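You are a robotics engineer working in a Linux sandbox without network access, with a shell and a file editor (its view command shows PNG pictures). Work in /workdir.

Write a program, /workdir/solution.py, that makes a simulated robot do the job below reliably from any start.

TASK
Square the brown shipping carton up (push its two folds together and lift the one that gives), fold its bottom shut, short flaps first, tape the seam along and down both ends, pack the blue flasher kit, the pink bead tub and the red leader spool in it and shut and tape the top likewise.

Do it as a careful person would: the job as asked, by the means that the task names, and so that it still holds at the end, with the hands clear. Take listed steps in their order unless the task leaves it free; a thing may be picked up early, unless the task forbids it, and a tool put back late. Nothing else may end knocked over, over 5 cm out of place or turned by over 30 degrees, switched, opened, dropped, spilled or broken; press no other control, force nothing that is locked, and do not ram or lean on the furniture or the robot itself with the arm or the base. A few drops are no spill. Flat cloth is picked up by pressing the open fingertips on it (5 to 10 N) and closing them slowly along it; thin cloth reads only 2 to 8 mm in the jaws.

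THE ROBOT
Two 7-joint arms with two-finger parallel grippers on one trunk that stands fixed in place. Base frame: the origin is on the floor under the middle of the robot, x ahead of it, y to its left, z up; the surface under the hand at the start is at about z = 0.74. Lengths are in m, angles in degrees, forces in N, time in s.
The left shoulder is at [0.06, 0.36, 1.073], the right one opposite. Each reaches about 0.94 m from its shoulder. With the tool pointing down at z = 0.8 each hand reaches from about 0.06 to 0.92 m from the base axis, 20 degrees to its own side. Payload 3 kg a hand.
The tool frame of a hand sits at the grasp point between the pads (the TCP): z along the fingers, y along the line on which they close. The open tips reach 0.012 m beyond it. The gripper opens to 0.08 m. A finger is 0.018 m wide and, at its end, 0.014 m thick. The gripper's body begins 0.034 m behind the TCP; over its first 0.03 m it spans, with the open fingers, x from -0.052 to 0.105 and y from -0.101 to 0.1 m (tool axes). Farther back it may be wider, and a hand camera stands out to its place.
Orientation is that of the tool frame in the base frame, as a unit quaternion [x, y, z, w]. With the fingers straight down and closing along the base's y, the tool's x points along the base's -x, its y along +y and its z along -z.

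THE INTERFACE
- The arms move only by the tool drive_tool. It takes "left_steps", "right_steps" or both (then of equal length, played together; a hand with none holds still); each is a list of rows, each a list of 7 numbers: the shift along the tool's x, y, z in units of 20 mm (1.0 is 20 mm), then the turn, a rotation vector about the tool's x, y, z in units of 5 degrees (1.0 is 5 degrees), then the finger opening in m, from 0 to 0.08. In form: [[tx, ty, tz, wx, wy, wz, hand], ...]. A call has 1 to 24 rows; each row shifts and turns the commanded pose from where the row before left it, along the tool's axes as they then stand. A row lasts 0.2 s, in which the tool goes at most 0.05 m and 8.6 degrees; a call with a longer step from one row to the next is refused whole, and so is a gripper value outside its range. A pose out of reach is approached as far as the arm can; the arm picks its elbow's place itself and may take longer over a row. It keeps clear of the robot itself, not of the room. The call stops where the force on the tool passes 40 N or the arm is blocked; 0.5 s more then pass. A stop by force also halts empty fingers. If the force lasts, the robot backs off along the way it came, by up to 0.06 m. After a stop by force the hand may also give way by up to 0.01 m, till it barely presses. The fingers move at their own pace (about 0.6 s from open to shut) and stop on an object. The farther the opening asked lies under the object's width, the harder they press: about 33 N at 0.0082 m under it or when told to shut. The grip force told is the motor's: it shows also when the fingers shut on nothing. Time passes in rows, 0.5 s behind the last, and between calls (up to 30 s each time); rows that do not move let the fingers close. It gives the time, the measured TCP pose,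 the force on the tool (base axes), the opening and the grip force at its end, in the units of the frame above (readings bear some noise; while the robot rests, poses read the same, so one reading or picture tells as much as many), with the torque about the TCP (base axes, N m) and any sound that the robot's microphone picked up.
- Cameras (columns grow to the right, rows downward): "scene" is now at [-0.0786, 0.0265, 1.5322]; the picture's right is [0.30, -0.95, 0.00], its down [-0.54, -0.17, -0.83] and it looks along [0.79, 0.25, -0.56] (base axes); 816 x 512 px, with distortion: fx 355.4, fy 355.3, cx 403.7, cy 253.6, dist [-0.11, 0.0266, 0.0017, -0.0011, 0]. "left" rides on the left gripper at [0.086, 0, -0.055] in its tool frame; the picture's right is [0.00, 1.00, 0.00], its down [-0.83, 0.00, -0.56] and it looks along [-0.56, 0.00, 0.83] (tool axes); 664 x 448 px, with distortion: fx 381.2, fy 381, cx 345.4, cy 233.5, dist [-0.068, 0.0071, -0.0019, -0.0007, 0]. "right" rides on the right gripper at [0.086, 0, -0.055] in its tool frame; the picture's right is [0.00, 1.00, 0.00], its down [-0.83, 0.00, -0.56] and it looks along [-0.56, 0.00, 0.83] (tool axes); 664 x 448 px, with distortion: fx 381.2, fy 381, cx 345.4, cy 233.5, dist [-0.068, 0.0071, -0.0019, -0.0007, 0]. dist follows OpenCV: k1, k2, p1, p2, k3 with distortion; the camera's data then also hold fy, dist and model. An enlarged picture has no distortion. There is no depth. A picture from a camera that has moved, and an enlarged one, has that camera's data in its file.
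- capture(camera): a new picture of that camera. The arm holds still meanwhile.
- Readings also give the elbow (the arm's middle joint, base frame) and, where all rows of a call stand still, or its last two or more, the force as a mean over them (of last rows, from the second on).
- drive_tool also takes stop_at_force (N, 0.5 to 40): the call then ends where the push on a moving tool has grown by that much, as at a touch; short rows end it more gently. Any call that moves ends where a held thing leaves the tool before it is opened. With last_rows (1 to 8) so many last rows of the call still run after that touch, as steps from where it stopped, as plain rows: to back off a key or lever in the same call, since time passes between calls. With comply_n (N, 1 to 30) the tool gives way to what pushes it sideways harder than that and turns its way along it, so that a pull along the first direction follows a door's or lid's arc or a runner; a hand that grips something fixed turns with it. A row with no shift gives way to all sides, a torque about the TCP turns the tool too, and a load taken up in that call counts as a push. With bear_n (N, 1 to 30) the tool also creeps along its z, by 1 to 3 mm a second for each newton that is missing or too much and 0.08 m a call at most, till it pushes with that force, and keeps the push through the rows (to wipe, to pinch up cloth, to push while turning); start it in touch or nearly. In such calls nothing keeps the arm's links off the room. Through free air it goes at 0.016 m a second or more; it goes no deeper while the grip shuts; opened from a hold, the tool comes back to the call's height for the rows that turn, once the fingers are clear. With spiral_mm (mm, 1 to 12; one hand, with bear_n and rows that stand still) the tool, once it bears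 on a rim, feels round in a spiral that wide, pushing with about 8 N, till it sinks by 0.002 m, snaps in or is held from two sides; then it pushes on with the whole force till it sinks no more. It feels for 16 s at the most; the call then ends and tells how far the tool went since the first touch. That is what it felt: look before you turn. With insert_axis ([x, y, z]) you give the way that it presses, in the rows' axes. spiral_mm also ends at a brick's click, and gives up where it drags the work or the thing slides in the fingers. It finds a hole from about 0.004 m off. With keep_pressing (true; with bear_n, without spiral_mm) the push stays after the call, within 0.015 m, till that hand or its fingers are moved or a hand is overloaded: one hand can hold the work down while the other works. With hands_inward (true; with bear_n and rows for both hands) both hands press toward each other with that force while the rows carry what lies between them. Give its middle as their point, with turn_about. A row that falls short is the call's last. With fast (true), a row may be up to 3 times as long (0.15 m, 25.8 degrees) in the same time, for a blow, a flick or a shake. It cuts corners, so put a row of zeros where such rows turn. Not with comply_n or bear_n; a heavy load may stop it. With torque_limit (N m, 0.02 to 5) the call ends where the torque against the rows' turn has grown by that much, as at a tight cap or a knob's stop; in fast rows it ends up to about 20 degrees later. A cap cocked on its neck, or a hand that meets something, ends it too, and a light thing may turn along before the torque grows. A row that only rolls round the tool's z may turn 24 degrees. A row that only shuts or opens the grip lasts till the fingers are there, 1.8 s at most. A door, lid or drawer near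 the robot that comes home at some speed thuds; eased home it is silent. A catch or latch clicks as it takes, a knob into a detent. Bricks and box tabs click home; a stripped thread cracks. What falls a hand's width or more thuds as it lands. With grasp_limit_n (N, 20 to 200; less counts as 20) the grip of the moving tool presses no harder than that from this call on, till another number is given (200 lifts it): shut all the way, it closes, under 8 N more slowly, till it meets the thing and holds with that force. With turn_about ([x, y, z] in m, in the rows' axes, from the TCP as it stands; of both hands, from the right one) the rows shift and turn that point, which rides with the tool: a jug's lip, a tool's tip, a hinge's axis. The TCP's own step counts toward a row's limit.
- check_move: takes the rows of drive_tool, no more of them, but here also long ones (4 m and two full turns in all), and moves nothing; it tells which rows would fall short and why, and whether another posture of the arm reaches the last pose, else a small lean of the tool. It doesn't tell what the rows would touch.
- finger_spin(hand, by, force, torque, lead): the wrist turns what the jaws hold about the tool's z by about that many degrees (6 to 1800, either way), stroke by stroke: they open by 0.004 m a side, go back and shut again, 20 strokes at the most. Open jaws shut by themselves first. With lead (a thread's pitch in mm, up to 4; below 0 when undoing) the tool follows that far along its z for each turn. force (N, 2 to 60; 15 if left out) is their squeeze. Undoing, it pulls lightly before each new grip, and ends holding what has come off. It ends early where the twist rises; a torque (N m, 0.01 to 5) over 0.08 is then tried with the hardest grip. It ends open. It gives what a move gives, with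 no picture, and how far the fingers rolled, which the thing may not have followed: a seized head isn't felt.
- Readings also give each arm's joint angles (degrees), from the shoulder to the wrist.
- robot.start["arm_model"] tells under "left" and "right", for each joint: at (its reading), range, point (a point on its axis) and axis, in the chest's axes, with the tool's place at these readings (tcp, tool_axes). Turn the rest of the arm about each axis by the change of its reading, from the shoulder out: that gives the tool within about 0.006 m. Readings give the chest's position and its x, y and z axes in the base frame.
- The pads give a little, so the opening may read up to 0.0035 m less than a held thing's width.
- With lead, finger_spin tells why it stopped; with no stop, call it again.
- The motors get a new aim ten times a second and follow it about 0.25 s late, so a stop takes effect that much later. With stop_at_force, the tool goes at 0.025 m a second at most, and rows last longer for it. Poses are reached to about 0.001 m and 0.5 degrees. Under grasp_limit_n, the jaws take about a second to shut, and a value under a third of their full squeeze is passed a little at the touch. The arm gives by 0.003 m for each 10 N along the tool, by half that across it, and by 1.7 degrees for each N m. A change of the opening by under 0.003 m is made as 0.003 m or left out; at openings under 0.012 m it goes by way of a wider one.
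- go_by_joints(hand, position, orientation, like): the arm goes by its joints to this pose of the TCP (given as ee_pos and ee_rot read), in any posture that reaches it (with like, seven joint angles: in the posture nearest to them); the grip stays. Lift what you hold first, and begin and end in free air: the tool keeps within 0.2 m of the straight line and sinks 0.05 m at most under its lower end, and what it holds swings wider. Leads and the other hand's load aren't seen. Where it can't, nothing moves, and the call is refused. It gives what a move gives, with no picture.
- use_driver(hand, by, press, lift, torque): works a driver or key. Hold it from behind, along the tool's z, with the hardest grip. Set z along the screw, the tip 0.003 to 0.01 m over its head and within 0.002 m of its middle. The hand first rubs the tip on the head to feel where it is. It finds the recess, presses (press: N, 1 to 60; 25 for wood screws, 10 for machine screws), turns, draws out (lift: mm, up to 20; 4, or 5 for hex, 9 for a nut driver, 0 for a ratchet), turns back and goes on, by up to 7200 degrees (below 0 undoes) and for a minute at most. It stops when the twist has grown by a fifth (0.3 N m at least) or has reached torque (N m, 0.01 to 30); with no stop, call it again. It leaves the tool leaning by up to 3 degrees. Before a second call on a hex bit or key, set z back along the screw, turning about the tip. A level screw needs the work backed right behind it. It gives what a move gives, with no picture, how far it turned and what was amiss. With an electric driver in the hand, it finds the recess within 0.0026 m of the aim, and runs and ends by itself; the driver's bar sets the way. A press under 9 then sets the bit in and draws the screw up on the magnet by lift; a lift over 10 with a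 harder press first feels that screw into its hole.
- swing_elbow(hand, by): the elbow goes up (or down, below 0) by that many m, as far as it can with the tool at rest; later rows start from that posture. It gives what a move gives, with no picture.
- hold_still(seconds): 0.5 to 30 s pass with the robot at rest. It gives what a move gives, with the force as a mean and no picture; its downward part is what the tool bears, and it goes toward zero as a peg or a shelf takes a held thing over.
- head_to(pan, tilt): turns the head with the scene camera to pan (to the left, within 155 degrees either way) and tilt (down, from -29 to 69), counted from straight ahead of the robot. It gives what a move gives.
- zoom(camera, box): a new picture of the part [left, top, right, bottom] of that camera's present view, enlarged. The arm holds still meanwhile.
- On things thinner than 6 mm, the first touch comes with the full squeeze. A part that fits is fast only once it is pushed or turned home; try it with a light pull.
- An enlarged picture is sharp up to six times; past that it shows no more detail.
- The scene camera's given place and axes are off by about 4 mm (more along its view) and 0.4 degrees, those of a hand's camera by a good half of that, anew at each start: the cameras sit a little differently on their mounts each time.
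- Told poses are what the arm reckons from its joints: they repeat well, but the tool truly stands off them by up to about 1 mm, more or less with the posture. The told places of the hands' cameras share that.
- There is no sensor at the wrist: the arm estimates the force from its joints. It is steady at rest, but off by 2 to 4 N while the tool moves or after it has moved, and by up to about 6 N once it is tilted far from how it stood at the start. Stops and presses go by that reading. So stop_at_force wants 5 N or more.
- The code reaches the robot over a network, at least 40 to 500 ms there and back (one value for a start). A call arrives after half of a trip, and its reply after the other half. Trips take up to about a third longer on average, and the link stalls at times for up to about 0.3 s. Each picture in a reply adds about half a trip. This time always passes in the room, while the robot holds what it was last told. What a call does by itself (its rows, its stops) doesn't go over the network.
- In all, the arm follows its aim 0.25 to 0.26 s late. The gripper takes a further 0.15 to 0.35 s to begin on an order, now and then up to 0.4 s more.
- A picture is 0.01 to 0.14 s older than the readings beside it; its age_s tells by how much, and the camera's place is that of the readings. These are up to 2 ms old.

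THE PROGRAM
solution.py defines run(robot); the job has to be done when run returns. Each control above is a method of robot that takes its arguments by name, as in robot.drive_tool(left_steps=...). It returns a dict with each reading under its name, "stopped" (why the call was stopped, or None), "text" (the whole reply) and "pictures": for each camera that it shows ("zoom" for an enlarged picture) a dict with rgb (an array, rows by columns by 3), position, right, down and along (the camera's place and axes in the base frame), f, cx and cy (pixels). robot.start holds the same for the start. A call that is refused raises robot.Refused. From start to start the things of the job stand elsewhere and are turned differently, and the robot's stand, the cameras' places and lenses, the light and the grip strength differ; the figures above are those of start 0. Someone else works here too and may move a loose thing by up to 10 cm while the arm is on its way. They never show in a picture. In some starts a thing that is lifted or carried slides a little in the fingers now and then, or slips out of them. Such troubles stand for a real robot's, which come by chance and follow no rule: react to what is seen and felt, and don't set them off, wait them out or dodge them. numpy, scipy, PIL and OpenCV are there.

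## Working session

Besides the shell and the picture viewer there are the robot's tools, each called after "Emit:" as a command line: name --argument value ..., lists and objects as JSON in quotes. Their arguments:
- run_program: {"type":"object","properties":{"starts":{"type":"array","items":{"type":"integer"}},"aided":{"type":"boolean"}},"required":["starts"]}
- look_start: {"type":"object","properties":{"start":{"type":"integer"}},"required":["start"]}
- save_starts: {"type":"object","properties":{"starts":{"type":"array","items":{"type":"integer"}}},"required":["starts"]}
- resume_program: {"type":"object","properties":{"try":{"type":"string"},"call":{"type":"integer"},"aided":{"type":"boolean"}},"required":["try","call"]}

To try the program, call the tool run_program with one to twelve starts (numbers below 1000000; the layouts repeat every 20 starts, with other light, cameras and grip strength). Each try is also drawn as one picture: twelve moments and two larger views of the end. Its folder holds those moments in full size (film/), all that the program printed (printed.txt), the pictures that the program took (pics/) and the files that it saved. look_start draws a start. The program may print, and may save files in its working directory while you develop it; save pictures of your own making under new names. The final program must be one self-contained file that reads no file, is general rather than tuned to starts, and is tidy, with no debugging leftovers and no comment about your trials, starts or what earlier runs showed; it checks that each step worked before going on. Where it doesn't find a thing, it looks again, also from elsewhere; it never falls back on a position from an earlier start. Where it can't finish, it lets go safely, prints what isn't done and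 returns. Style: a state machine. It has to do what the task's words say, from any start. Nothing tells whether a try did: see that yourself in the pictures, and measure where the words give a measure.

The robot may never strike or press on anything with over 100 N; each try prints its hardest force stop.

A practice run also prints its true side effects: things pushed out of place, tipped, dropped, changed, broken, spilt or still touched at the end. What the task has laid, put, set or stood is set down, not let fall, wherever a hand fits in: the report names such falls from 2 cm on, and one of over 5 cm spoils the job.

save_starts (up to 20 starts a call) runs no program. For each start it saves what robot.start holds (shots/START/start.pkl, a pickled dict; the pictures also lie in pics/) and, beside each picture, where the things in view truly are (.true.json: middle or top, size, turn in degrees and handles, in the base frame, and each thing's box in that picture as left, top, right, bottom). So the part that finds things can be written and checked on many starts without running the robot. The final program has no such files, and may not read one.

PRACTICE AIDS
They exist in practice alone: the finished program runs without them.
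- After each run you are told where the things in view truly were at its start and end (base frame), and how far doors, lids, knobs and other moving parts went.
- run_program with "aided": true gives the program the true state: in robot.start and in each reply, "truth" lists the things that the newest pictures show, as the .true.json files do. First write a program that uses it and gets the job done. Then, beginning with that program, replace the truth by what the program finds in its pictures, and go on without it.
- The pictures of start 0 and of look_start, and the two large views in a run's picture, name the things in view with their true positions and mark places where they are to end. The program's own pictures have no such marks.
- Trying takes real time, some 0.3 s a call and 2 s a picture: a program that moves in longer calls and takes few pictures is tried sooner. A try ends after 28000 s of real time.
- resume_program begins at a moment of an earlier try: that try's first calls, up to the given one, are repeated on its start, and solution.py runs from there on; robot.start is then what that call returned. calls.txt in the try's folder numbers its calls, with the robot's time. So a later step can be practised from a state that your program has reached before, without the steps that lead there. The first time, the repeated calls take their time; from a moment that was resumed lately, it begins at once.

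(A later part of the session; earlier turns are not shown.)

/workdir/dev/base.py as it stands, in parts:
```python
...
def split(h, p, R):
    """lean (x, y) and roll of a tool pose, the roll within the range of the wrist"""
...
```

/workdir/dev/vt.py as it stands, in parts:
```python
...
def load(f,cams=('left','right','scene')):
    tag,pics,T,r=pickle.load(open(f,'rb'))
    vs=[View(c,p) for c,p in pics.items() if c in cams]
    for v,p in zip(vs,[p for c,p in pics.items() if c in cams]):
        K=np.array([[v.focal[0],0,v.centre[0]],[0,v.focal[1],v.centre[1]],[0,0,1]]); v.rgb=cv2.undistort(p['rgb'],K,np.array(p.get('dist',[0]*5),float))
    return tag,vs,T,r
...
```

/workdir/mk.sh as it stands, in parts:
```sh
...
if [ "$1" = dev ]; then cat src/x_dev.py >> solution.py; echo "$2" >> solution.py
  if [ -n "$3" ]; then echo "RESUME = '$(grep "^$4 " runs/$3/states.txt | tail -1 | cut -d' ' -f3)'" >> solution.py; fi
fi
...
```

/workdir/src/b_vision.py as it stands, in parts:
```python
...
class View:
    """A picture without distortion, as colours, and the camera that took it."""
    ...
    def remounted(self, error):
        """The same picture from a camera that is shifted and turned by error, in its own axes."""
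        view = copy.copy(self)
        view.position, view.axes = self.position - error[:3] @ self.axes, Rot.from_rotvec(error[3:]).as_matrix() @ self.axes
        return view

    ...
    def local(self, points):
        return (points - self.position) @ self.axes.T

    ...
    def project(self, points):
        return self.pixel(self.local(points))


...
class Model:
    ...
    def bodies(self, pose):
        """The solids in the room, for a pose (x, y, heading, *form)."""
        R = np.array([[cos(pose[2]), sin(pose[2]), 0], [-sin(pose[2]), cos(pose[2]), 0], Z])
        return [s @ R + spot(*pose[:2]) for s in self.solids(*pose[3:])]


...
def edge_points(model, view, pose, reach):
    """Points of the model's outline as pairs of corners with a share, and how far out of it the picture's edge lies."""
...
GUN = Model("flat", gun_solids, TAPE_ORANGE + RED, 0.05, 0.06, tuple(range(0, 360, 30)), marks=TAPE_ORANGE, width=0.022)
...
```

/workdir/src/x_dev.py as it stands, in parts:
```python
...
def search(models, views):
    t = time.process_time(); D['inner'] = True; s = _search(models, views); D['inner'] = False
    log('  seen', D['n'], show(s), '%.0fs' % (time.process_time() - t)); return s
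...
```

```bash
cd /workdir; ls runs | tail -8; for r in runs/073*; do echo $r; grep -v "^  true\|tape_seam" $r/log.txt | awk '{printf "%s%s", ($1=="--"?"\n":" |"), $0}' | cut -c1-330; done
```

```text
067_start15
068_start15
069_start15
070_start15
071_start15
072_start0
073_start0
073_start13
runs/073_start0

-- survey bottom call 2 t 2 |  seen 8 lying [584 -47  95   2] 0.99 0s |  seen 8 flat [747 188  27] 0.96 1s |  seen 8 upright [622 128   8] 0.93 0s |  seen 8 upright [498 184 -16] 0.92 1s |  seen 8 flat [ 624 -403    8] 0.87 2s |  bench [ 0.39  -0.78   0.102]
-- make_room bottom call 8 t 10 |  seen 11 flat [ 625 -405    8] 0.67 1s |  close 13 flat [ 626 -405    8] 0.60 kit[0.748, 0.19, 0.755] y27 t0 C[0.587, -0.047, 0.742] y-85 t0 tub[0.622, 0.13, 0.757] y-90 t0 spool[0.499, 0.186, 0.756] y-101 t0 gun[0.625, -0.404, 0.769] y8 t0
-- make_room bottom call 22 t 41 |  seen 25 flat [ 541 -630  340] 0.65 1s
-- draw_out bottom call 25 t 43 |  seen 31 lying [586 -48  95   2] 0.99 0s
-- draw_out bottom call 37 t 66 |  seen 42 lying [ 553 -161   96    2] 0.99 0s
-- open_up bottom call 42 t 71 |  seen 42 lying [ 553 -161   96    2] 0.99 0s
-- open_up bottom call 58 t 118 |  seen 64 lying [ 554 -162   96   90] 0.96 0s
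-- square bottom call 64 t 126 |  seen 64 lying [ 554 -162   96   90] 0.96 0s
-- stand_up bottom call 64 t 126 |  seen 64 lying [ 554 -162   96   90] 0.96 2s
-- stand_up bottom call 72 t 151 |  seen 78 bottom [ 511 -162   90   90   -5    1    1    1] 0.89 2s
-- fold_short bottom call 78 t 160 |  seen 78 bottom [ 511 -162   90   90   -5    1    1    1] 0.89 1s
-- fold_short bottom call 85 t 189 |  seen 91 bottom [ 512 -163   91   90   -1    1   72   39] 0.92 1s
-- fold_short bottom call 98 t 223 |  seen 104 bottom [ 512 -163   91   90   -1    1   64   42] 0.92 1s
-- fold_long bottom call 104 t 229 |  seen 104 bottom [ 512 -163   91   90   -1    1   64   42] 0.92 1s
-- fold_long bottom call 126 t 293 |  seen 132 bottom [ 520 -164   87   91   53   51   86   87] 0.95 1s
-- turn_for_tape bottom call 132 t 303 |  seen 132 bottom [ 520 -164   87   91   53   51   86   87] 0.95 2s
-- turn_for_tape bottom call 139 t 325 |  seen 145 bottom [ 526 -200   22   90   55   52   88   88] 0.94 2s
-- tape bottom call 145 t 335 |  seen 145 bottom [ 526 -200   22   90   55   52   88   88] 0.94 2s |  seen 148 flat [ 541 -630  340] 0.65 1s |  close 150 flat [ 542 -631  340] 0.64 kit[0.748, 0.19, 0.755] y27 t0 C[0.499, -0.129, 0.866] y-158 t90 bbf=50 fbf=52 lbf=87 lw=90 rbf=87 tub[0.622, 0.13, 0.757] y-90 t0 spool[0.499, 0.186
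-- lay_gun_aside bottom call 182 t 432
-- lay_gun_aside bottom call 187 t 444 |  seen 190 flat [ 539 -629  340] 0.66 1s
-- turn_back bottom call 190 t 446 |  seen 196 bottom [ 528 -198   22   90   87   85   90   89] 0.93 1s |  stop 197 turn_back:1251/slide:800/carry:775  ['left hand out of reach, approached as far as the arm can: row 23 (row 23: the arm is stretched; short by 0.007 m and 1.0 degrees)'] [2. 2. 0.] [-1. -0. -1.] [ 0.667 -0.155  0.9
-- turn_back bottom call 199 t 467 |  seen 204 bottom [ 528 -198   22   90   88   85   89   89] 0.92 1s |  stop 205 turn_back:1251/slide:800/carry:775  ['left hand out of reach, approached as far as the arm can: row 23 (row 23: the arm is stretched; short by 0.007 m and 1.0 degrees)'] [ 1. -1. -1.] [ 0. -0. -1.] [ 0.668 -0.154  
-- turn_back bottom call 207 t 486 |  seen 212 bottom [ 528 -198   22   90   87   85   90   89] 0.93 1s |  stop 213 turn_back:1251/slide:800/carry:775  ['left hand out of reach, approached as far as the arm can: row 23 (row 23: the arm is stretched; short by 0.007 m and 0.0 degrees)'] [ 1. -1.  1.] [ 1.  0. -0.] [ 0.669 -0.155  
-- turn_back bottom call 215 t 505 |  seen 220 bottom [ 528 -198   22   90   87   85   89   89] 0.93 1s |  stop 221 turn_back:1251/slide:800/carry:775  ['left hand out of reach, approached as far as the arm can: row 23 (row 23: the arm is stretched; short by 0.005 m and 0.0 degrees)'] [ 2. -0.  0.] [ 1.  0. -2.] [ 0.668 -0.156  
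-- turn_back bottom call 223 t 525 |  seen 228 bottom [ 528 -198   22   90   88   85   89   89] 0.93 1s |  stop 229 turn_back:1251/slide:800/carry:775  ['left hand out of reach, approached as far as the arm can: row 23 (row 23: the arm is stretched; short by 0.005 m and 0.0 degrees)'] [ 3.  1. -1.] [-1.  1. -1.] [ 0.67  -0.156  
-- turn_back bottom call 231 t 544 |  seen 236 bottom [ 528 -198   22   90   88   85   90   89] 0.93 1s |  stop 237 turn_back:1251/slide:800/carry:775  ['left hand out of reach, approached as far as the arm can: row 23 (row 23: the arm is stretched; short by 0.007 m and 0.0 degrees)'] [2. 1. 1.] [-2.  1.  0.] [ 0.67  -0.154  0.9
-- turn_back bottom call 239 t 564 |  seen 244 bottom [ 528 -198   22   90   87   85   89   89] 0.93 1s |  stop 245 turn_back:1251/slide:800/carry:775  ['left hand out of reach, approached as far as the arm can: row 23 (row 23: the arm is stretched; short by 0.006 m and 0.0 degrees)'] [ 2.  1. -1.] [-2.  1. -1.] [ 0.668 -0.154  
-- turn_back bottom call 247 t 584 |  seen 252 bottom [ 528 -198   22   90   87   85   88   88] 0.93 1s |  stop 253 turn_back:1251/slide:800/carry:775  ['left hand out of reach, approached as far as the arm can: row 23 (row 23: the arm is stretched; short by 0.006 m and 0.0 degrees)'] [2. 0. 1.] [-3.  0.  1.] [ 0.668 -0.154  0.9
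-- turn_back bottom call 255 t 604 |  seen 260 bottom [ 528 -198   22   90   88   85   91   90] 0.93 1s |  stop 261 turn_back:1251/slide:800/carry:775  ['left hand out of reach, approached as far as the arm can: row 23 (row 23: the arm is stretched; short by 0.007 m and 0.0 degrees)'] [ 3. -0.  1.] [-1.  1. -0.] [ 0.669 -0.153  
-- return_gun bottom call 264 t 625 |  seen 267 flat [ 539 -628  -20] 0.75 1s |  close 269 flat [ 539 -628  -20] 0.49 kit[0.748, 0.19, 0.755] y27 t0 C[0.499, -0.126, 0.866] y-157 t90 bbf=90 fbf=90 lbf=90 lw=90 rbf=90 tub[0.622, 0.13, 0.757] y-90 t0 spool[0.499, 0.186, 0.756] y-101 t0 gun[0.538, -0.627, 0.769] y-20 t0 |!! 269 ret
-- return_gun bottom call 271 t 637 |  seen 274 flat [ 539 -628  -20] 0.72 1s |  close 276 flat [ 538 -628  -20] 0.54 kit[0.748, 0.19, 0.755] y27 t0 C[0.499, -0.126, 0.866] y-157 t90 bbf=90 fbf=90 lbf=90 lw=90 rbf=90 tub[0.622, 0.13, 0.757] y-90 t0 spool[0.499, 0.186, 0.756] y-101 t0 gun[0.538, -0.627, 0.769] y-20 t0 |  stop 278
-- return_gun bottom call 280 t 650 |  seen 283 flat [ 539 -629  340] 0.67 1s |  close 285 flat [ 539 -630  340] 0.63 kit[0.748, 0.19, 0.755] y27 t0 C[0.499, -0.126, 0.866] y-157 t90 bbf=90 fbf=90 lbf=90 lw=90 rbf=90 tub[0.622, 0.13, 0.757] y-90 t0 spool[0.499, 0.186, 0.756] y-101 t0 gun[0.538, -0.627, 0.769] y-20 t0
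-- return_gun bottom call 294 t 673 |  seen 297 flat [ 626 -407    7] 0.69 1s |!! 298 Not done: tape the bottom; pack the blue flasher kit; pack the pink bead tub; pack the red leader spool; fold the top shut; tape the top
runs/073_start13

-- survey bottom call 2 t 1 |  seen 7 lying [419  -6  90   3] 0.99 0s |  seen 7 flat [560 194  97] 0.96 1s |  seen 7 upright [474 208  -9] 0.92 0s |  seen 7 upright [379 203  -1] 0.87 1s |  seen 7 flat [ 460 -386   10] 0.88 3s |  bench [ 0.24  -0.745  0.132]
-- make_room bottom call 7 t 8 |  seen 10 flat [ 463 -388   10] 0.69 1s |  close 12 flat [ 463 -389   10] 0.57 kit[0.562, 0.195, 0.755] y97 t0 C[0.42, -0.005, 0.742] y-90 t0 tub[0.475, 0.21, 0.757] y-90 t0 spool[0.38, 0.205, 0.756] y-90 t0 gun[0.46, -0.39, 0.769] y10 t0
-- make_room bottom call 21 t 37 |  seen 24 None 1s |  seen 30 flat [ 385 -595  341] 0.71 2s
-- draw_out bottom call 30 t 45 |  seen 30 lying [419  -5  90   2] 0.99 0s
-- draw_out bottom call 36 t 62 |  seen 41 lying [ 449 -139   88    2] 0.99 0s
-- open_up bottom call 41 t 66 |  seen 41 lying [ 449 -139   88    2] 0.99 0s
-- open_up bottom call 55 t 109 |  seen 61 lying [ 450 -138   89   90] 0.95 0s
-- square bottom call 61 t 117 |  seen 61 lying [ 450 -138   89   90] 0.95 0s
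-- stand_up bottom call 61 t 117 |  seen 61 lying [ 450 -138   89   90] 0.95 2s
-- stand_up bottom call 69 t 140 |  seen 75 bottom [ 449 -146   89   92    1    2   -1    2] 0.89 2s
-- fold_short bottom call 75 t 148 |  seen 75 bottom [ 449 -146   89   92    1    2   -1    2] 0.89 1s
-- fold_short bottom call 82 t 176 |  seen 88 bottom [ 449 -145   90   90    0    2   72   24] 0.89 1s
-- fold_short bottom call 95 t 209 |  seen 101 bottom [ 450 -144   90   91    0    2   72   25] 0.89 1s
-- fold_short bottom call 108 t 241 |  seen 114 bottom [ 450 -144   90   91    0    2   72   24] 0.89 1s
-- fold_short bottom call 121 t 273 |  seen 127 bottom [ 450 -144   90   91    0    2   72   25] 0.90 1s
-- fold_short bottom call 134 t 304 |  seen 140 bottom [ 451 -144   90   91    0    2   72   25] 0.89 1s
-- fold_short bottom call 147 t 337 |  seen 153 bottom [ 451 -144   90   91    0    2   64   66] 0.86 1s
-- fold_long bottom call 153 t 344 |  seen 153 bottom [ 451 -144   90   91    0    2   64   66] 0.86 1s
-- fold_long bottom call 175 t 403 |  seen 181 bottom [ 466 -144   89   92   54   51   87   90] 0.94 1s
-- turn_for_tape bottom call 181 t 412 |  seen 181 bottom [ 466 -144   89   92   54   51   87   90] 0.94 1s
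-- turn_for_tape bottom call 188 t 431 |  seen 194 bottom [ 426 -213   42   90   54   52   90   90] 0.94 1s
-- tape bottom call 194 t 439 |  seen 194 bottom [ 426 -213   42   90   54   52   90   90] 0.94 2s |  seen 197 None 1s |  seen 202 None 3s |  seen 207 None 3s |  seen 212 flat [ 386 -593  -20] 0.82 3s |  close 214 flat [ 376 -593  -20] 0.46 kit[0.562, 0.195, 0.755] y97 t0 C[0.377, -0.158, 0.866] y-138 t90 bbf=50 fbf=52 lbf=87 lw
-- tape bottom call 216 t 484 |  seen 221 bottom [ 426 -213   42   90   54   52   88   88] 0.95 1s |  seen 224 None 1s |  seen 229 None 3s |  seen 234 None 3s |  seen 239 flat [ 386 -593  -20] 0.83 2s |  close 241 flat [ 389 -598  -20] 0.55 kit[0.562, 0.195, 0.755] y97 t0 C[0.377, -0.158, 0.866] y-138 t90 bbf=50 fbf=52 lbf=87 lw
-- lay_gun_aside bottom call 273 t 607
-- lay_gun_aside bottom call 278 t 620 |  seen 281 None 1s |  seen 287 None 3s |  seen 292 None 2s |  seen 297 flat [ 386 -595  -20] 0.85 2s
-- turn_back bottom call 297 t 645 |  seen 302 bottom [ 427 -212   42   90   84   89   90   89] 0.90 1s
-- turn_back bottom call 309 t 673 |  seen 315 bottom [ 450 -147   90   90   89   91   88   88] 0.90 1s
-- check_tape bottom call 315 t 681 |  seen 315 bottom [ 450 -147   90   90   89   91   88   88] 0.90 1s |  gaps [0. 0. 0.]
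-- lay_down bottom call 315 t 681 |  seen 315 bottom [ 450 -147   90   90   89   91   88   88] 0.90 2s
-- lay_down bottom call 323 t 708 |  seen 329 side [ 449 -147   89] 0.95 2s
-- set_upright bottom call 329 t 714 |  seen 329 side [ 449 -147   89] 0.95 2s
-- set_upright bottom call 337 t 739 |  seen 343 top [ 448 -147   91   90    2    2    2    1] 0.95 2s
-- spread top call 343 t 746 |  seen 343 top [ 448 -147   91   90    2    2    2    1] 0.95 2s
-- spread top call 350 t 770 |  seen 356 top [ 463 -151   92   90  -51  -49    2    1] 0.91 2s
-- pack top call 356 t 775 |  seen 356 top [ 463 -151   92   90  -51  -49    2    1] 0.91 2s |  seen 356 flat [559 194  97] 0.90 1s |  close 361 flat [560 195  96] 0.96 kit[0.562, 0.195, 0.755] y97 t0 C[0.541, -0.149, 0.792] y-88 t90 bbf=90 btf=-50 fbf=90 ftf=-50 lbf=90 lw=90 tub[0.475, 0.21, 0.757] y-90 t0 spool[0.38, 0.205, 0.
-- pack top call 371 t 813 |  seen 376 top [ 463 -151   92   90  -51  -49    2    1] 0.91 2s |  seen 376 upright [476 210  14] 0.80 0s |  close 381 upright [472 209  11] 0.74 kit[0.462, -0.149, 0.759] y-177 t0 C[0.541, -0.149, 0.792] y-88 t90 bbf=90 btf=-50 fbf=90 ftf=-50 lbf=90 lw=90 rbf=90 tub[0.475, 0.21, 0.757] y-90 t0 spool
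-- pack top call 391 t 852 |  seen 396 top [ 463 -151   92   90  -51  -49    2    1] 0.92 2s |  seen 396 upright [378 203   0] 0.85 1s |  close 401 upright [378 203   0] 0.95 kit[0.462, -0.149, 0.759] y-177 t0 C[0.541, -0.149, 0.792] y-88 t90 bbf=90 btf=-50 fbf=90 ftf=-50 lbf=90 lw=90 rbf=90 tub[0.435, -0.151, 0.791] y-75 t0 spo
-- pack top call 412 t 894
-- fold_short top call 412 t 894 |  seen 417 top [ 463 -151   92   90  -51  -49    2    1] 0.92 2s
-- fold_short top call 424 t 923 |  seen 430 top [ 464 -153   92   90  -51  -48   73   71] 0.95 2s
-- fold_long top call 430 t 930 |  seen 430 top [ 464 -153   92   90  -51  -48   73   71] 0.95 2s
-- fold_long top call 435 t 946 |  seen 441 top [ 465 -152   92   90  -20  -17   66   65] 0.95 2s
-- fold_long top call 463 t 1011 |  seen 469 top [ 465 -153   90   90   51   50   97   81] 0.99 2s
-- turn_for_tape top call 469 t 1019 |  seen 469 top [ 465 -153   90   90   51   50   97   81] 0.99 2s
-- turn_for_tape top call 476 t 1039 |  seen 482 top [ 425 -212   42   90   52   50   90   90] 0.98 2s
-- tape top call 482 t 1047 |  seen 482 top [ 425 -212   42   90   52   50   90   90] 0.98 2s |  seen 485 None 1s |  seen 490 flat [ 385 -597  -19] 0.73 3s |  close 492 flat [ 389 -600  -20] 0.59 kit[0.427, -0.209, 0.759] y132 t0 C[0.478, -0.271, 0.792] y-138 t90 bbf=90 btf=51 fbf=90 ftf=50 ltf=87 rtf=87 tub[0.408, -0.189, 0.79]
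-- lay_gun_aside top call 524 t 1148
-- lay_gun_aside top call 529 t 1161 |  seen 532 flat [ 389 -599  -20] 0.62 1s
-- turn_back top call 532 t 1162 |  seen 538 top [ 426 -212   42   90   86   86   82   90] 0.98 2s
-- turn_back top call 545 t 1190 |  seen 551 top [ 452 -118   90   90   88   88   90   82] 0.96 2s
-- check_tape top call 551 t 1199 |  seen 551 top [ 452 -118   90   90   88   88   90   82] 0.96 2s |  gaps [0. 0. 0.]
-- return_gun top call 551 t 1199 |  seen 554 None 1s |  seen 559 flat [ 385 -597  -19] 0.76 3s |  close 561 flat [ 389 -600  -20] 0.60 kit[0.45, -0.116, 0.759] y-179 t0 C[0.53, -0.118, 0.792] y-90 t90 btf=90 ftf=90 lbf=90 ltf=90 lw=90 rtf=90 tub[0.423, -0.117, 0.79] y-76 t0 spool[0.477, -0.117, 0.79] y105 t0 gun[0.386, -0.599, 
-- return_gun top call 570 t 1238 |  seen 573 flat [ 463 -387   10] 0.70 1s |!! 574 The carton is packed and taped.
```

```bash
cd /workdir/dev; ls; cat k8.py; cat fake.py; cat vt.py; cat v10.py; cat v11.py
```

```text
base.py
c1.py
c2.py
c3.py
c4.py
c5.py
c6.py
cam.py
col.py
col2.py
e1.py
e2.py
e3.py
edge.py
fake.py
k2.py
k3.py
k4.py
k5.py
k6.py
k7.py
k8.py
kin.py
lay.py
meas.py
mont.py
s1.py
scr.py
screen.py
showlook.py
sl.py
sq.py
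v1.py
v10.py
v11.py
v12.py
v13.py
v14.py
v15.py
v2.py
v3.py
v4.py
v5.py
v6.py
v7.py
v8.py
v9.py
vt.py
from scr import *
import traceback
def trial(x,y,az,up,edge,verbose=False):
    f,a=parked(max(edge+0.12,0.45),-0.16); work=Place(spot(max(edge+0.12,0.45),-0.16),Y); tape=Place(spot(x,y),heading(az)); aside=Place(spot(edge+0.15,-0.6),heading(-20)); H=HINGE[up]
    rec=[]; orig=f.drive_tool
    def dt(**kw):
        k=len(f.trace); r=orig(**kw); fr=[s for s in traceback.extract_stack() if s.name in('slide','tape_seam','take_gun','put_gun_back','carry')]
        q={h:np.array([t[h][0] for t in f.trace[k:]]) for h in ARM}
        rec.append(('/'.join('%s%d'%(s.name[:4],s.lineno) for s in fr),q['left'][:,3].min(),np.minimum(q['right']-RA.rng[:,0],RA.rng[:,1]-q['right']).min(0),r['text'])); return r
    f.drive_tool=dt; k=len(f.trace); msg=''
    try:
        slide(a,work,tape,H); park(a,work.at[0],-0.16); k=len(f.trace); take_gun(a,aside); tape_seam(a,tape,H); put_gun_back(a,aside)
    except Trouble as e: msg='T'
    if verbose:
        for r in rec:
            if r[1]<62 or r[2].min()<14 or r[3]: print(r[0],'Lj4 %.0f'%r[1],r[2].round(0),r[3])
    m,ey,aa,tb,ob=margins(f,k,{},True)
    return '%s L%.0f R%.0f(j%d) aa%.0f'%(msg,min(r[1] for r in rec),m['right'][0],m['right'][1],aa*1000)
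if __name__=='__main__':
    print(RA.rng.T)
    for up in HINGE: print(up,trial(0.525,-0.16,25,up,0.395,True))
import sys; sys.path.insert(0,'/workdir/dev')
import numpy as np, math
from scipy.spatial.transform import Rotation as Rot
from kin import LA,RA
ARM={'left':LA,'right':RA}
class Fake:
    W=0.3; centre=0.0
    def __init__(s,ql,qr):
        s.q={'left':np.array(ql,float),'right':np.array(qr,float)}; s.aim={h:ARM[h].fk(s.q[h])[:2] for h in ARM}
        s.open={'left':0.08,'right':0.08}; s.trace=[]; s.t=0; s.start=s.reply()
    def reply(s,text=''):
        r={'stopped':None,'text':text,'t':s.t}
        for h in ARM:
            p,R,P,_=ARM[h].fk(s.q[h])
            r.update({h+'_ee_pos':p,h+'_ee_rot':Rot.from_matrix(R).as_quat(),h+'_force':np.zeros(3),h+'_torque':np.zeros(3),h+'_gripper_width':s.open[h],h+'_grip_force':0,h+'_joint angles':list(s.q[h].round(1)),h+'_elbow':P[3]})
        return r
    def step(s,h,p,R):
        A=ARM[h]; q=s.q[h]
        for k in range(5):
            x,Rx,P,ax=A.fk(q)
            e=np.r_[p-x,s.W*Rot.from_matrix(R@Rx.T).as_rotvec()]
            if np.abs(e).max()<2e-4: break
            J=np.vstack([np.cross(ax,x-P).T,s.W*ax.T])
            for _ in range(2):
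                d=J.T@np.linalg.solve(J@J.T+1e-4*np.eye(6),e)
                n=np.abs(d).max()
                if n>0.3:d*=0.3/n
                over=(q+np.degrees(d)<A.rng[:,0])|(q+np.degrees(d)>A.rng[:,1])
                if not over.any(): break
                J=J*~over
            q=np.clip(q+np.degrees(d),A.rng[:,0],A.rng[:,1])
        s.q[h]=q; x,Rx,P,_=A.fk(q)
        return np.linalg.norm(p-x)+0.1*Rot.from_matrix(R@Rx.T).magnitude()
    def drive_tool(s,left_steps=None,right_steps=None,**kw):
        rows={h:r for h,r in (('left',left_steps),('right',right_steps)) if r}; bad=''
        for k in range(len(next(iter(rows.values())))):
            for h,r in rows.items():
                p,R=s.aim[h]; r=np.array(r[k]); assert np.linalg.norm(r[:3])<=2.5 and np.linalg.norm(r[3:6])<=1.72,r
                s.aim[h]=(p+R@r[:3]*0.02,R@Rot.from_rotvec(r[3:6]*5,degrees=True).as_matrix()); s.open[h]=r[6]
                if s.step(h,*s.aim[h])>0.003: bad=h+' out of reach'
            s.trace.append({h:(s.q[h].copy(),s.open[h]) for h in ARM}); s.t+=0.2
        s.t+=0.7
        return s.reply(bad)
    def go_by_joints(s,hand,position,orientation,like):
        R=Rot.from_quat(orientation).as_matrix(); q0=s.q[hand]; s.q[hand]=np.array(like,float)
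        for _ in range(5): s.step(hand,np.array(position),R)
        q1=s.q[hand]; s.aim[hand]=(np.array(position),R)
        for k in np.linspace(0,1,8):
            s.q[hand]=q0+(q1-q0)*k; s.trace.append({h:(s.q[h].copy(),s.open[h]) for h in ARM})
        s.t+=3
        return s.reply()
    def hold_still(s,seconds): s.t+=seconds; return s.reply()
if __name__=='__main__':
    np.set_printoptions(precision=1,suppress=True)
    exec(open('/workdir/src/a_motion.py').read()); exec(open('/workdir/src/c_skills.py').read())
    f=Fake([-11.7,-15.5,29.8,122.6,18.5,68.6,-79.0],[-11.3,-16.9,-0.5,125.1,9.9,73.9,-104.7]); a=Arms(f)
    gun=Place(spot(0.625,-0.405),heading(7))
    list(take_gun(a,gun))
    for t in tape_seam(a,Place(spot(0.542,-0.129),heading(23)),0.1775): print(t[:5],f.q['left'],f.q['right'])
    put_gun_back(a,gun); print(f.q,'\n true [-34.3, 23.3, 79.8, 120.7, -20.2, 30.6, -12.6] [-20.9, 10.4, 13.6, 130.7, -3.7, 39.2, -11.7]')
    f=Fake([-27.9,14.4,72.1,121.4,-3.0,28.9,-24.4],[-20.9, 10.4, 13.6, 130.7, -3.7, 39.2, -11.7]); a=Arms(f)
    a.both(lambda s, _: (np.array([0.515, -0.134 + 0.29 * s, 1.15]), tool(leaning(-s * Y, 10), s * Y), 0.08), [0])
    for t in f.trace[::2]: print(t['left'][0],t['right'][0],LA.fk(t['left'][0])[2][3]*100)
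    print('true row 10 [-82.2, 24.8, 116.8, 124.6, -14.3, 56.1, -42.2] [-22.3, -11.5, 11.6, 129.5, 10.4, 63.2, -81.3]',LA.fk([-82.2, 24.8, 116.8, 124.6, -14.3, 56.1, -42.2])[2][3]*100)
import pickle,glob,sys,time,numpy as np
exec(open('/workdir/src/a_motion.py').read()); exec(open('/workdir/src/b_vision.py').read())
np.set_printoptions(precision=1,suppress=True,linewidth=220)
N='brown shipping carton'
def load(f,cams=('left','right','scene')):
    tag,pics,T,r=pickle.load(open(f,'rb'))
    vs=[View(c,p) for c,p in pics.items() if c in cams]
    for v,p in zip(vs,[p for c,p in pics.items() if c in cams]):
        K=np.array([[v.focal[0],0,v.centre[0]],[0,v.focal[1],v.centre[1]],[0,0,1]]); v.rgb=cv2.undistort(p['rgb'],K,np.array(p.get('dist',[0]*5),float))
    return tag,vs,T,r
def stance(tag):
    if tag in('first','flat','dragged','lying','drag_hover','open_hover','stand_hover'): return 'lying'
    if tag=='lying_shut': return 'side'
    return 'bottom' if tag.startswith('bottom') else 'top'
def truth(tag,TT):
    st=stance(tag); T={n[22:]:t for n,t in TT.items() if n.startswith(N)}
    c=lambda n:np.array(T[n]['centre'])
    skew=T['left wall']['now'] if 'left wall' in T else T['right wall']['now'] if 'right wall' in T else 180-T['back wall']['now']
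    yaw=T['']['yaw']+180
    if st in('lying','side'): return np.array([*c('')[:2],yaw,*([skew] if st=='lying' else [])])
    if 'left wall' not in T or 'right wall' not in T: return np.zeros(8)*np.nan
    u=unit((c('left wall')-c('right wall'))*[1,1,0]); at=(c('left wall')+c('right wall'))/2
    k='bottom' if st=='bottom' else 'top'
    a=lambda n:T[n+' '+k+' flap']['now'] if n+' '+k+' flap' in T else 90
    nf=('front','back') if st=='bottom' else ('back','front')
    return np.array([*at[:2],azimuth(u),180-skew if st=='bottom' else skew,a(nf[0]),a(nf[1]),a('left'),a('right')])
def draw(vs,items,out,H=448):
    ims=[]
    for v in vs:
        im=cv2.resize(v.rgb[:,:,::-1],None,fx=1,fy=1)
        for m,p in items:
            mask=outline(v,m.bodies(p))[1]
            cv2.drawContours(im,cv2.findContours(mask,cv2.RETR_LIST,cv2.CHAIN_APPROX_NONE)[0],-1,(255,0,255),1)
        ims.append(cv2.resize(im,(int(H*1.5),H),interpolation=cv2.INTER_AREA))
    im=np.hstack(ims)
    if out: cv2.imwrite(out,im)
    return im
def err(p,t):
    e=p-t; e[:2]*=1000; return e
from vt import *
rows=[]
for g in sys.argv[1:]:
  for f in sorted(glob.glob(g))[:1]:
    tag,vs,T,r=load(f); t=T['red tape gun']; pose=np.array([*t['centre'][:2],t['yaw']])
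    for v in vs:
        c=v.project(np.array(t['centre']))
        if not ((c>-20)&(c<v.size+20)).all(): continue
        k=3; px=v.project(np.vstack(GUN[0].bodies(pose))); half=int(np.ptp(px,axis=0).max()/2+25); half=min(half,230); c=(px.min(0)+px.max(0))/2
        s=600/(2*half); M=np.array([[s,0,300-s*c[0]],[0,s,300-s*c[1]]]); im=cv2.warpAffine(v.rgb[:,:,::-1].copy(),M,(600,600),flags=cv2.INTER_CUBIC)
        for b in GUN[0].bodies(pose):
            q=(v.project(b)*s+M[:,2]).astype(np.float32); cv2.polylines(im,[cv2.convexHull(q).astype(int)],True,(255,255,0),1)
        rows.append(im)
while len(rows)%3: rows.append(rows[0]*0)
cv2.imwrite('/tmp/a.png',np.vstack([np.hstack(rows[k:k+3]) for k in range(0,len(rows),3)]))
from vt import *
def solids(rx,ry,rr,z0,z1,h0,h1,hy,hw,hz,hh):
    m=1e-3
    c=0.004
    sec=[(y*(hw*m-a),z*(hh*m-b)) for y in(-1,1) for z in(-1,1) for a,b in((0,c),(c,0))]
    return [drum(np.array([0.036+rx*m,0.009+ry*m,z0*m]),rr*m,(z1-z0)*m*Z), np.array([[x*m,-0.0175+hy*m+y,hz*m+z] for x in(h0,h1) for y,z in sec])]
M=Model('flat',solids,TAPE_ORANGE+RED,0.05,0.06)
f0=np.array([0,0,54,4,53,-152,-26,0,11,29,18.]); res=[]
for d in sorted(glob.glob('../runs/06[16]_*')):
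    tag,vs,T,r=load(glob.glob(d+'/look_*first.pkl')[0])
    p,fit,mounts=refine(CARTON['lying'],vs,truth(tag,T),1.0)
    allv=[v.remounted(mounts[v.camera]) for v in vs]; t=T['red tape gun']
    tag2,vs2,T2,r=load(sorted(glob.glob(d+'/look_*gun_above.pkl'))[0])
    if np.allclose(T2['red tape gun']['centre'],t['centre'],atol=0.002): allv+=[v.remounted(mounts[v.camera]) for v in vs2 if v.camera=='right']
    pose=np.array([*t['centre'][:2],t['yaw'],*f0]); q,fit,_=refine(M,allv,pose,0.3)
    e=rot(Z,-t['yaw'])[:2,:2]@(q[:2]-pose[:2])*1000; f=q[3:].copy(); f[[0,5,6]]+=e[0]; f[[1,7]]+=e[1]
    print(d[8:],'%.2f'%fit,f,'%.1f'%(q[2]-pose[2])); res.append(f)
print(np.median(res,0))
```

```bash
cd /workdir; ls runs/073_start13/pics | head -30; ls runs/073_start13; cat runs/073_start13/pics/$(ls runs/073_start13/pics | grep json | sed -n 8p); cat dev/scr.py; grep -n "capture\|zoom" runs/073_start13/calls.txt | sed -n 1,70p | cut -c1-90 | tr '\n' ';'
```

```text
000_left.json
000_left.png
000_right.json
000_right.png
000_scene.json
000_scene.png
002_scene.json
002_scene.png
006_left.json
006_left.png
007_right.json
007_right.png
008_zoom.json
008_zoom.png
011_right.json
011_right.png
012_zoom.json
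012_zoom.png
014_right.json
014_right.png
029_right.json
029_right.png
030_zoom.json
030_zoom.png
035_left.json
035_left.png
036_right.json
036_right.png
037_zoom.json
037_zoom.png
calls.txt
film
film.png
log.txt
pics
printed.txt
solution.py
states.txt
{"position": [0.3258, -0.4285, 1.0137], "right": [-0.1813, 0.9834, -0.0017], "down": [0.599, 0.1118, 0.7929], "along": [0.78, 0.1428, -0.6094], "f": 381.2, "cx": 345.4, "cy": 233.5, "fy": 381.0, "dist": [-0.068, 0.0071, -0.0019, -0.0007, 0], "model": "radial", "age_s": 0.092}import sys,pickle; sys.path.insert(0,'/workdir/dev')
from fake import *
from lay import things
import col
from multiprocessing import Pool
from scipy.spatial import cKDTree
exec(open('/workdir/src/a_motion.py').read()); exec(open('/workdir/src/c_skills.py').read())
EDGE=[.395,.295,.345,.395,.345,.345,.345,.395,.245,.245,.345,.245,.295,.245,.295,.295,.295,.245,.395,.245]
class A2(Arms):
    k=0
    def torque(s,h): s.k+=1; return np.array([s.k*0.1,-s.k*0.1,0])
    def force(s,h): s.k+=1; return np.array([0,0,s.k%6*4.])
HP={g:np.vstack([v[::7] for v in col.hand(g).values()]) for g in (0,0.04,0.08)}
_a=np.linspace(0,6.28,24)
GP=np.vstack([[[0.036+0.054*np.cos(t),0.009+0.054*np.sin(t),z] for t in _a for z in (-0.025,0.025)],[[0.1415+0.012*np.cos(t),-0.0505+0.012*np.sin(t),z] for t in _a[::3] for z in (-0.025,0.025)],col._box([-0.153,-0.028,-0.017],[-0.02,-0.007,0.017],0.02)])
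def seg(a,b,n=8): return np.linspace(a,b,n)
def cloud(h,q,o,gun=False):
    p,R,P,_=ARM[h].fk(q); H=HP[min(HP,key=lambda g:abs(g-o))]
    if gun and h=='right' and o==0: H=np.vstack([H,(GP-GUN_GRIP)@GUN_HOLD])
    return H@R.T+p,np.vstack([seg(P[1],P[3]),seg(P[3],P[5]),seg(P[5],P[6],3),seg(P[6]-0.04*R[:,2],p-0.16*R[:,2],3)]),P
def leaf(c,yaw):
    R=rot(Z,yaw+90)@rot(Y,26.8); c=spot(*c[:2])+rot(Z,yaw+90)@[-0.0965+0.067,0,0.1325]
    return c,R,np.array([0.003,0.21,0.149])
def cyl(P,c,r,h):
    q=np.c_[np.hypot(*(P-c)[:,:2].T)-r,P[:,2]-TABLE-h]
    return (np.linalg.norm(np.maximum(q,0),axis=1)+np.minimum(q.max(1),0)).min()
ALL=[things(s) for s in range(20)]
def margins(f,k,obst,gun=False,stride=2):
    m={h:(99,0) for h in ARM}; ey=0; aa=9; ob={}; tb=9
    for t in f.trace[k::stride]:
        C={h:cloud(h,*t[h],gun) for h in ARM}
        for h in ARM:
            d=np.minimum(t[h][0]-ARM[h].rng[:,0],ARM[h].rng[:,1]-t[h][0]); m[h]=min(m[h],(d.min(),d.argmin()+1))
            for n,b in obst.items(): ob[n]=min(ob.get(n,(9,)),(b(C[h][0]),h[0]),(b(C[h][1])-0.055,h[0]+'arm'))
            tb=min(tb,C[h][1][:,2].min()-0.055-TABLE)
        ey=max(ey,C['left'][2][3][1]); L,R=C['left'],C['right']
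        aa=min(aa,cKDTree(L[0]).query(R[0])[0].min(),cKDTree(L[1]).query(R[1])[0].min()-0.11,cKDTree(L[0]).query(R[1])[0].min()-0.055,cKDTree(L[1]).query(R[0])[0].min()-0.055)
    return m,ey,aa,tb,ob
def parked(x,cy):
    f=Fake([14,-30,0,137,8,71,-81],[6,-31,0,138,8,73,-90]); a=A2(f); park(a,x,cy); return f,a
def park(a,x,cy):
    a.go(**{h:(*a.shifted(h,max(0,1.06-a.aim[h][0][2])*Z),0.08) for h in HANDS})
    for h,sd in SIDE.items(): a.go_by_joints(h,np.array([max(x,0.45),cy+0.29*sd,1.15]),tool(leaning(-sd*Y,10),sd*Y))
2:2 1.4 s capture;5:5 8.0 s capture;6:6 8.3 s capture;7:7 8.7 s zoom;9:9 17.6 s capture;10:10 17.9 s zoom;12:12 21.4 s capture;23:23 38.6 s capture;24:24 39.0 s zoom;28:28 45.5 s capture;29:29 45.9 s capture;30:30 46.2 s zoom;39:39 66.3 s capture;40:40 66.6 s capture;41:41 67.0 s zoom;59:59 117.4 s capture;60:60 117.8 s capture;61:61 118.2 s zoom;73:73 148.4 s capture;74:74 148.7 s capture;75:75 149.1 s zoom;86:86 183.1 s capture;87:87 183.4 s capture;88:88 183.8 s zoom;99:99 216.0 s capture;100:100 216.3 s capture;101:101 216.7 s zoom;112:112 247.4 s capture;113:113 247.8 s capture;114:114 248.2 s zoom;125:125 279.5 s capture;126:126 279.9 s capture;127:127 280.2 s zoom;138:138 310.9 s capture;139:139 311.2 s capture;140:140 311.6 s zoom;151:151 344.0 s capture;152:152 344.4 s capture;153:153 344.7 s zoom;179:179 412.1 s capture;180:180 412.4 s capture;181:181 412.8 s zoom;192:192 438.9 s capture;193:193 439.3 s capture;194:194 439.6 s zoom;196:196 446.9 s capture;197:197 447.3 s zoom;200:200 452.8 s capture;201:201 453.2 s capture;202:202 453.5 s zoom;205:205 460.2 s capture;206:206 460.6 s capture;207:207 460.9 s zoom;210:210 469.4 s capture;211:211 469.8 s capture;212:212 470.2 s zoom;214:214 478.7 s capture;219:219 489.0 s capture;220:220 489.4 s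 capture;221:221 489.7 s zoom;223:223 495.4 s capture;224:224 495.7 s zoom;227:227 502.7 s capture;228:228 503.1 s capture;229:229 503.4 s zoom;232:232 509.8 s capture;233:233 510.1 s capture;234:234 510.5 s zoom;237:237 518.9 s capture;238:238 519.3 s capture;
```

```bash
cd /workdir; cat > dev/rp.py <<'EOF'
"""Pictures of a run, by call number."""
import json,re,base64
from vt import *
def pics(run):
    d='/workdir/runs/'+run; fs=[f for f in sorted(glob.glob(d+'/pics/*.png'),key=lambda f:int(f.split('/')[-1].split('_')[0])) if not f.split('/')[-1].startswith('000')]
    calls=[int(l.split(':')[0]) for l in open(d+'/calls.txt') if re.search(r's (capture|zoom)',l)]
    assert len(fs)==len(calls),(len(fs),len(calls))
    return dict(zip(calls,fs))
def states(run):
    return [(int(l.split()[0]),l.split()[1],pickle.loads(base64.b64decode(l.split()[2]))) for l in open('/workdir/runs/'+run+'/states.txt')]
def view(run,call,cache={}):
    if run not in cache: cache[run]=pics(run),states(run)
    P,S=cache[run]; f=P[call]; p=json.load(open(f[:-4]+'.json')); p['rgb']=cv2.imread(f)[:,:,::-1]
    cam=f[:-4].split('_')[-1].replace('zoom','scene'); v=View(cam,p)
    K=np.array([[v.focal[0],0,v.centre[0]],[0,v.focal[1],v.centre[1]],[0,0,1]]); v.rgb=cv2.undistort(np.ascontiguousarray(p['rgb']),K,np.array(p.get('dist',[0]*5),float))
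    return v.remounted(np.array(S[-1][2]['mounts'][cam]))
def overlay(v,model,pose,size=None):
    im=v.rgb[:,:,::-1].copy()
    for b in model.bodies(pose):
        if v.local(b)[:,2].min()>0.02: cv2.polylines(im,[cv2.convexHull(v.project(b).astype(np.float32)).astype(int)],True,(255,255,0),1)
    e=edge_points(model,v,np.array(pose,float),4)
    if e:
        i,j,s,n,off,seen=e; c=np.vstack(model.bodies(pose)); at=v.project(c[i]+s[:,None]*(c[j]-c[i]))
        for a,o,k in zip(at,off,seen): cv2.circle(im,tuple(a.astype(int)),2,(0,255,0) if k and abs(o)<2.5 else (255,0,255),-1)
    return cv2.resize(im,size or (664,448),interpolation=cv2.INTER_AREA)
def grid(ims,n,out='/tmp/a.png'):
    while len(ims)%n: ims.append(ims[0]*0)
    cv2.imwrite(out,np.vstack([np.hstack(ims[k:k+n]) for k in range(0,len(ims),n)]))
EOF
cd dev; cat > g1.py <<'EOF'
from rp import *
g13=[0.386,-0.593,-20]; g0=[0.538,-0.627,-20]
grid([overlay(view(r,c),GUN,p) for r,c,p in (('073_start13',196,g13),('073_start13',197,g13),('073_start13',214,g13),('073_start0',269,g0))],2)
EOF
python3 g1.py; grep -o "close 214.*" ../runs/073_start13/log.txt | grep -o "gun.*"
```

```text
gun[0.386, -0.596, 0.769] y-20 t0Traceback (most recent call last):
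  File "/workdir/dev/g1.py", line 3, in <module>
    grid([overlay(view(r,c),GUN,p) for r,c,p in (('073_start13',196,g13),('073_start13',197,g13),('073_start13',214,g13),('073_start0',269,g0))],2)
                  ~~~~^^^^^
  File "/workdir/dev/rp.py", line 12, in view
    if run not in cache: cache[run]=pics(run),states(run)
                                    ~~~~^^^^^
  File "/workdir/dev/rp.py", line 6, in pics
    calls=[int(l.split(':')[0]) for l in open(d+'/calls.txt') if re.search(r's (capture|zoom)',l)]
           ~~~^^^^^^^^^^^^^^^^^
ValueError: invalid literal for int() with base 10: '2 1.4 s capture\n'
```

View /tmp/a.png

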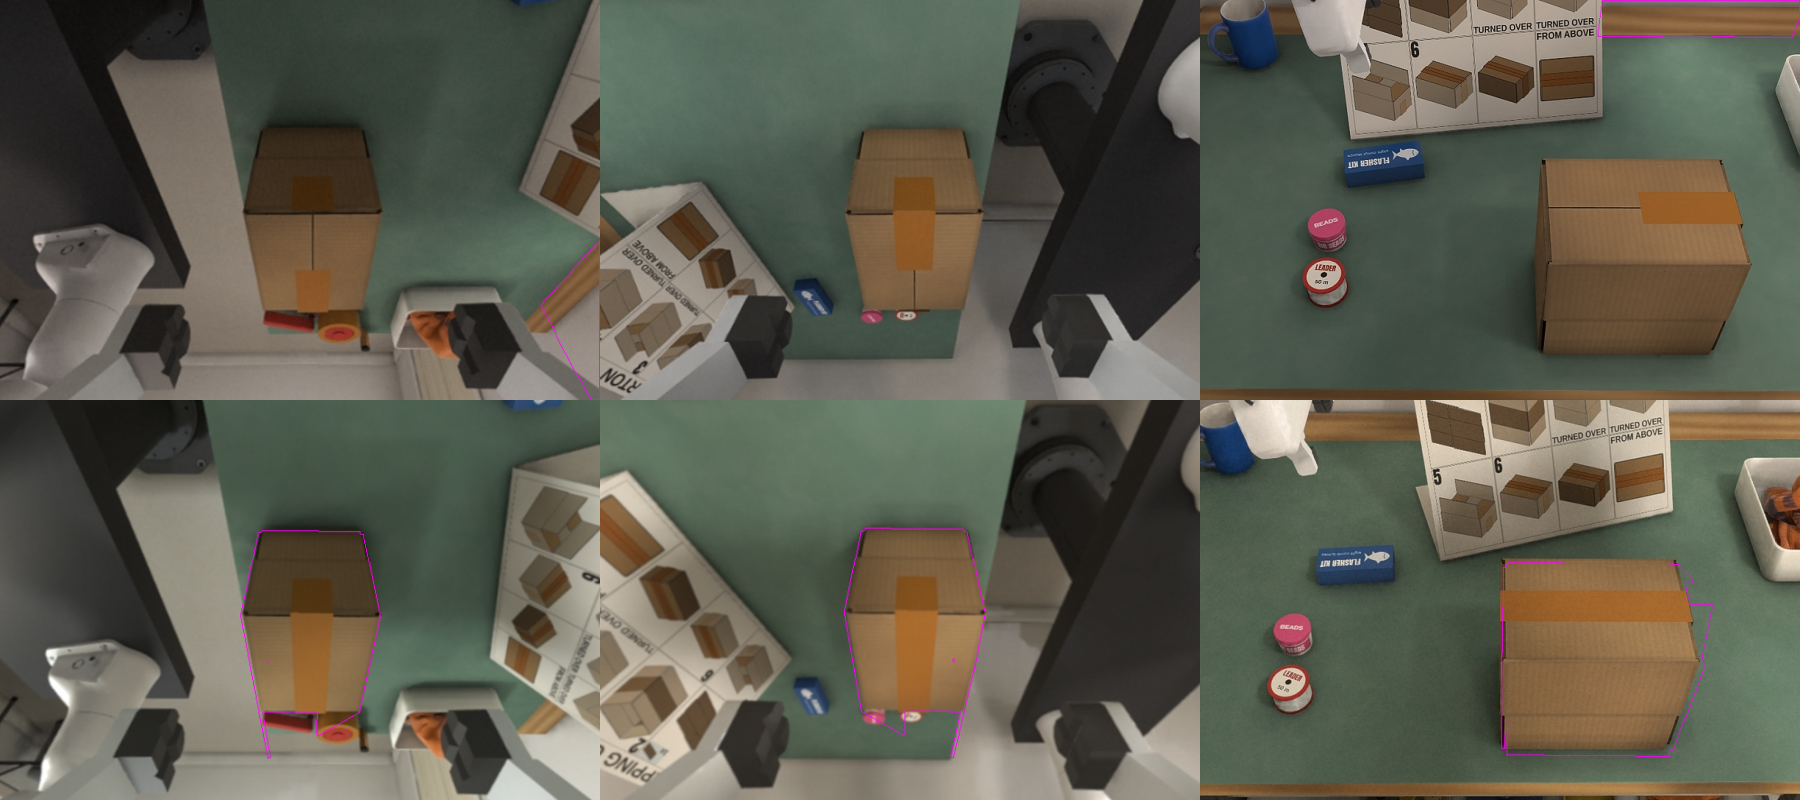

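```bash
cd /workdir/dev; sed -i "s/int(l.split(':')\[0\])/int(l.split()[0])/" rp.py; sed -i 's/g13=\[0.386,-0.593,-20\]/g13=[0.386,-0.596,-20]/' g1.py; rm -f /tmp/a.png; python3 g1.py
```

```text
(no output)
```

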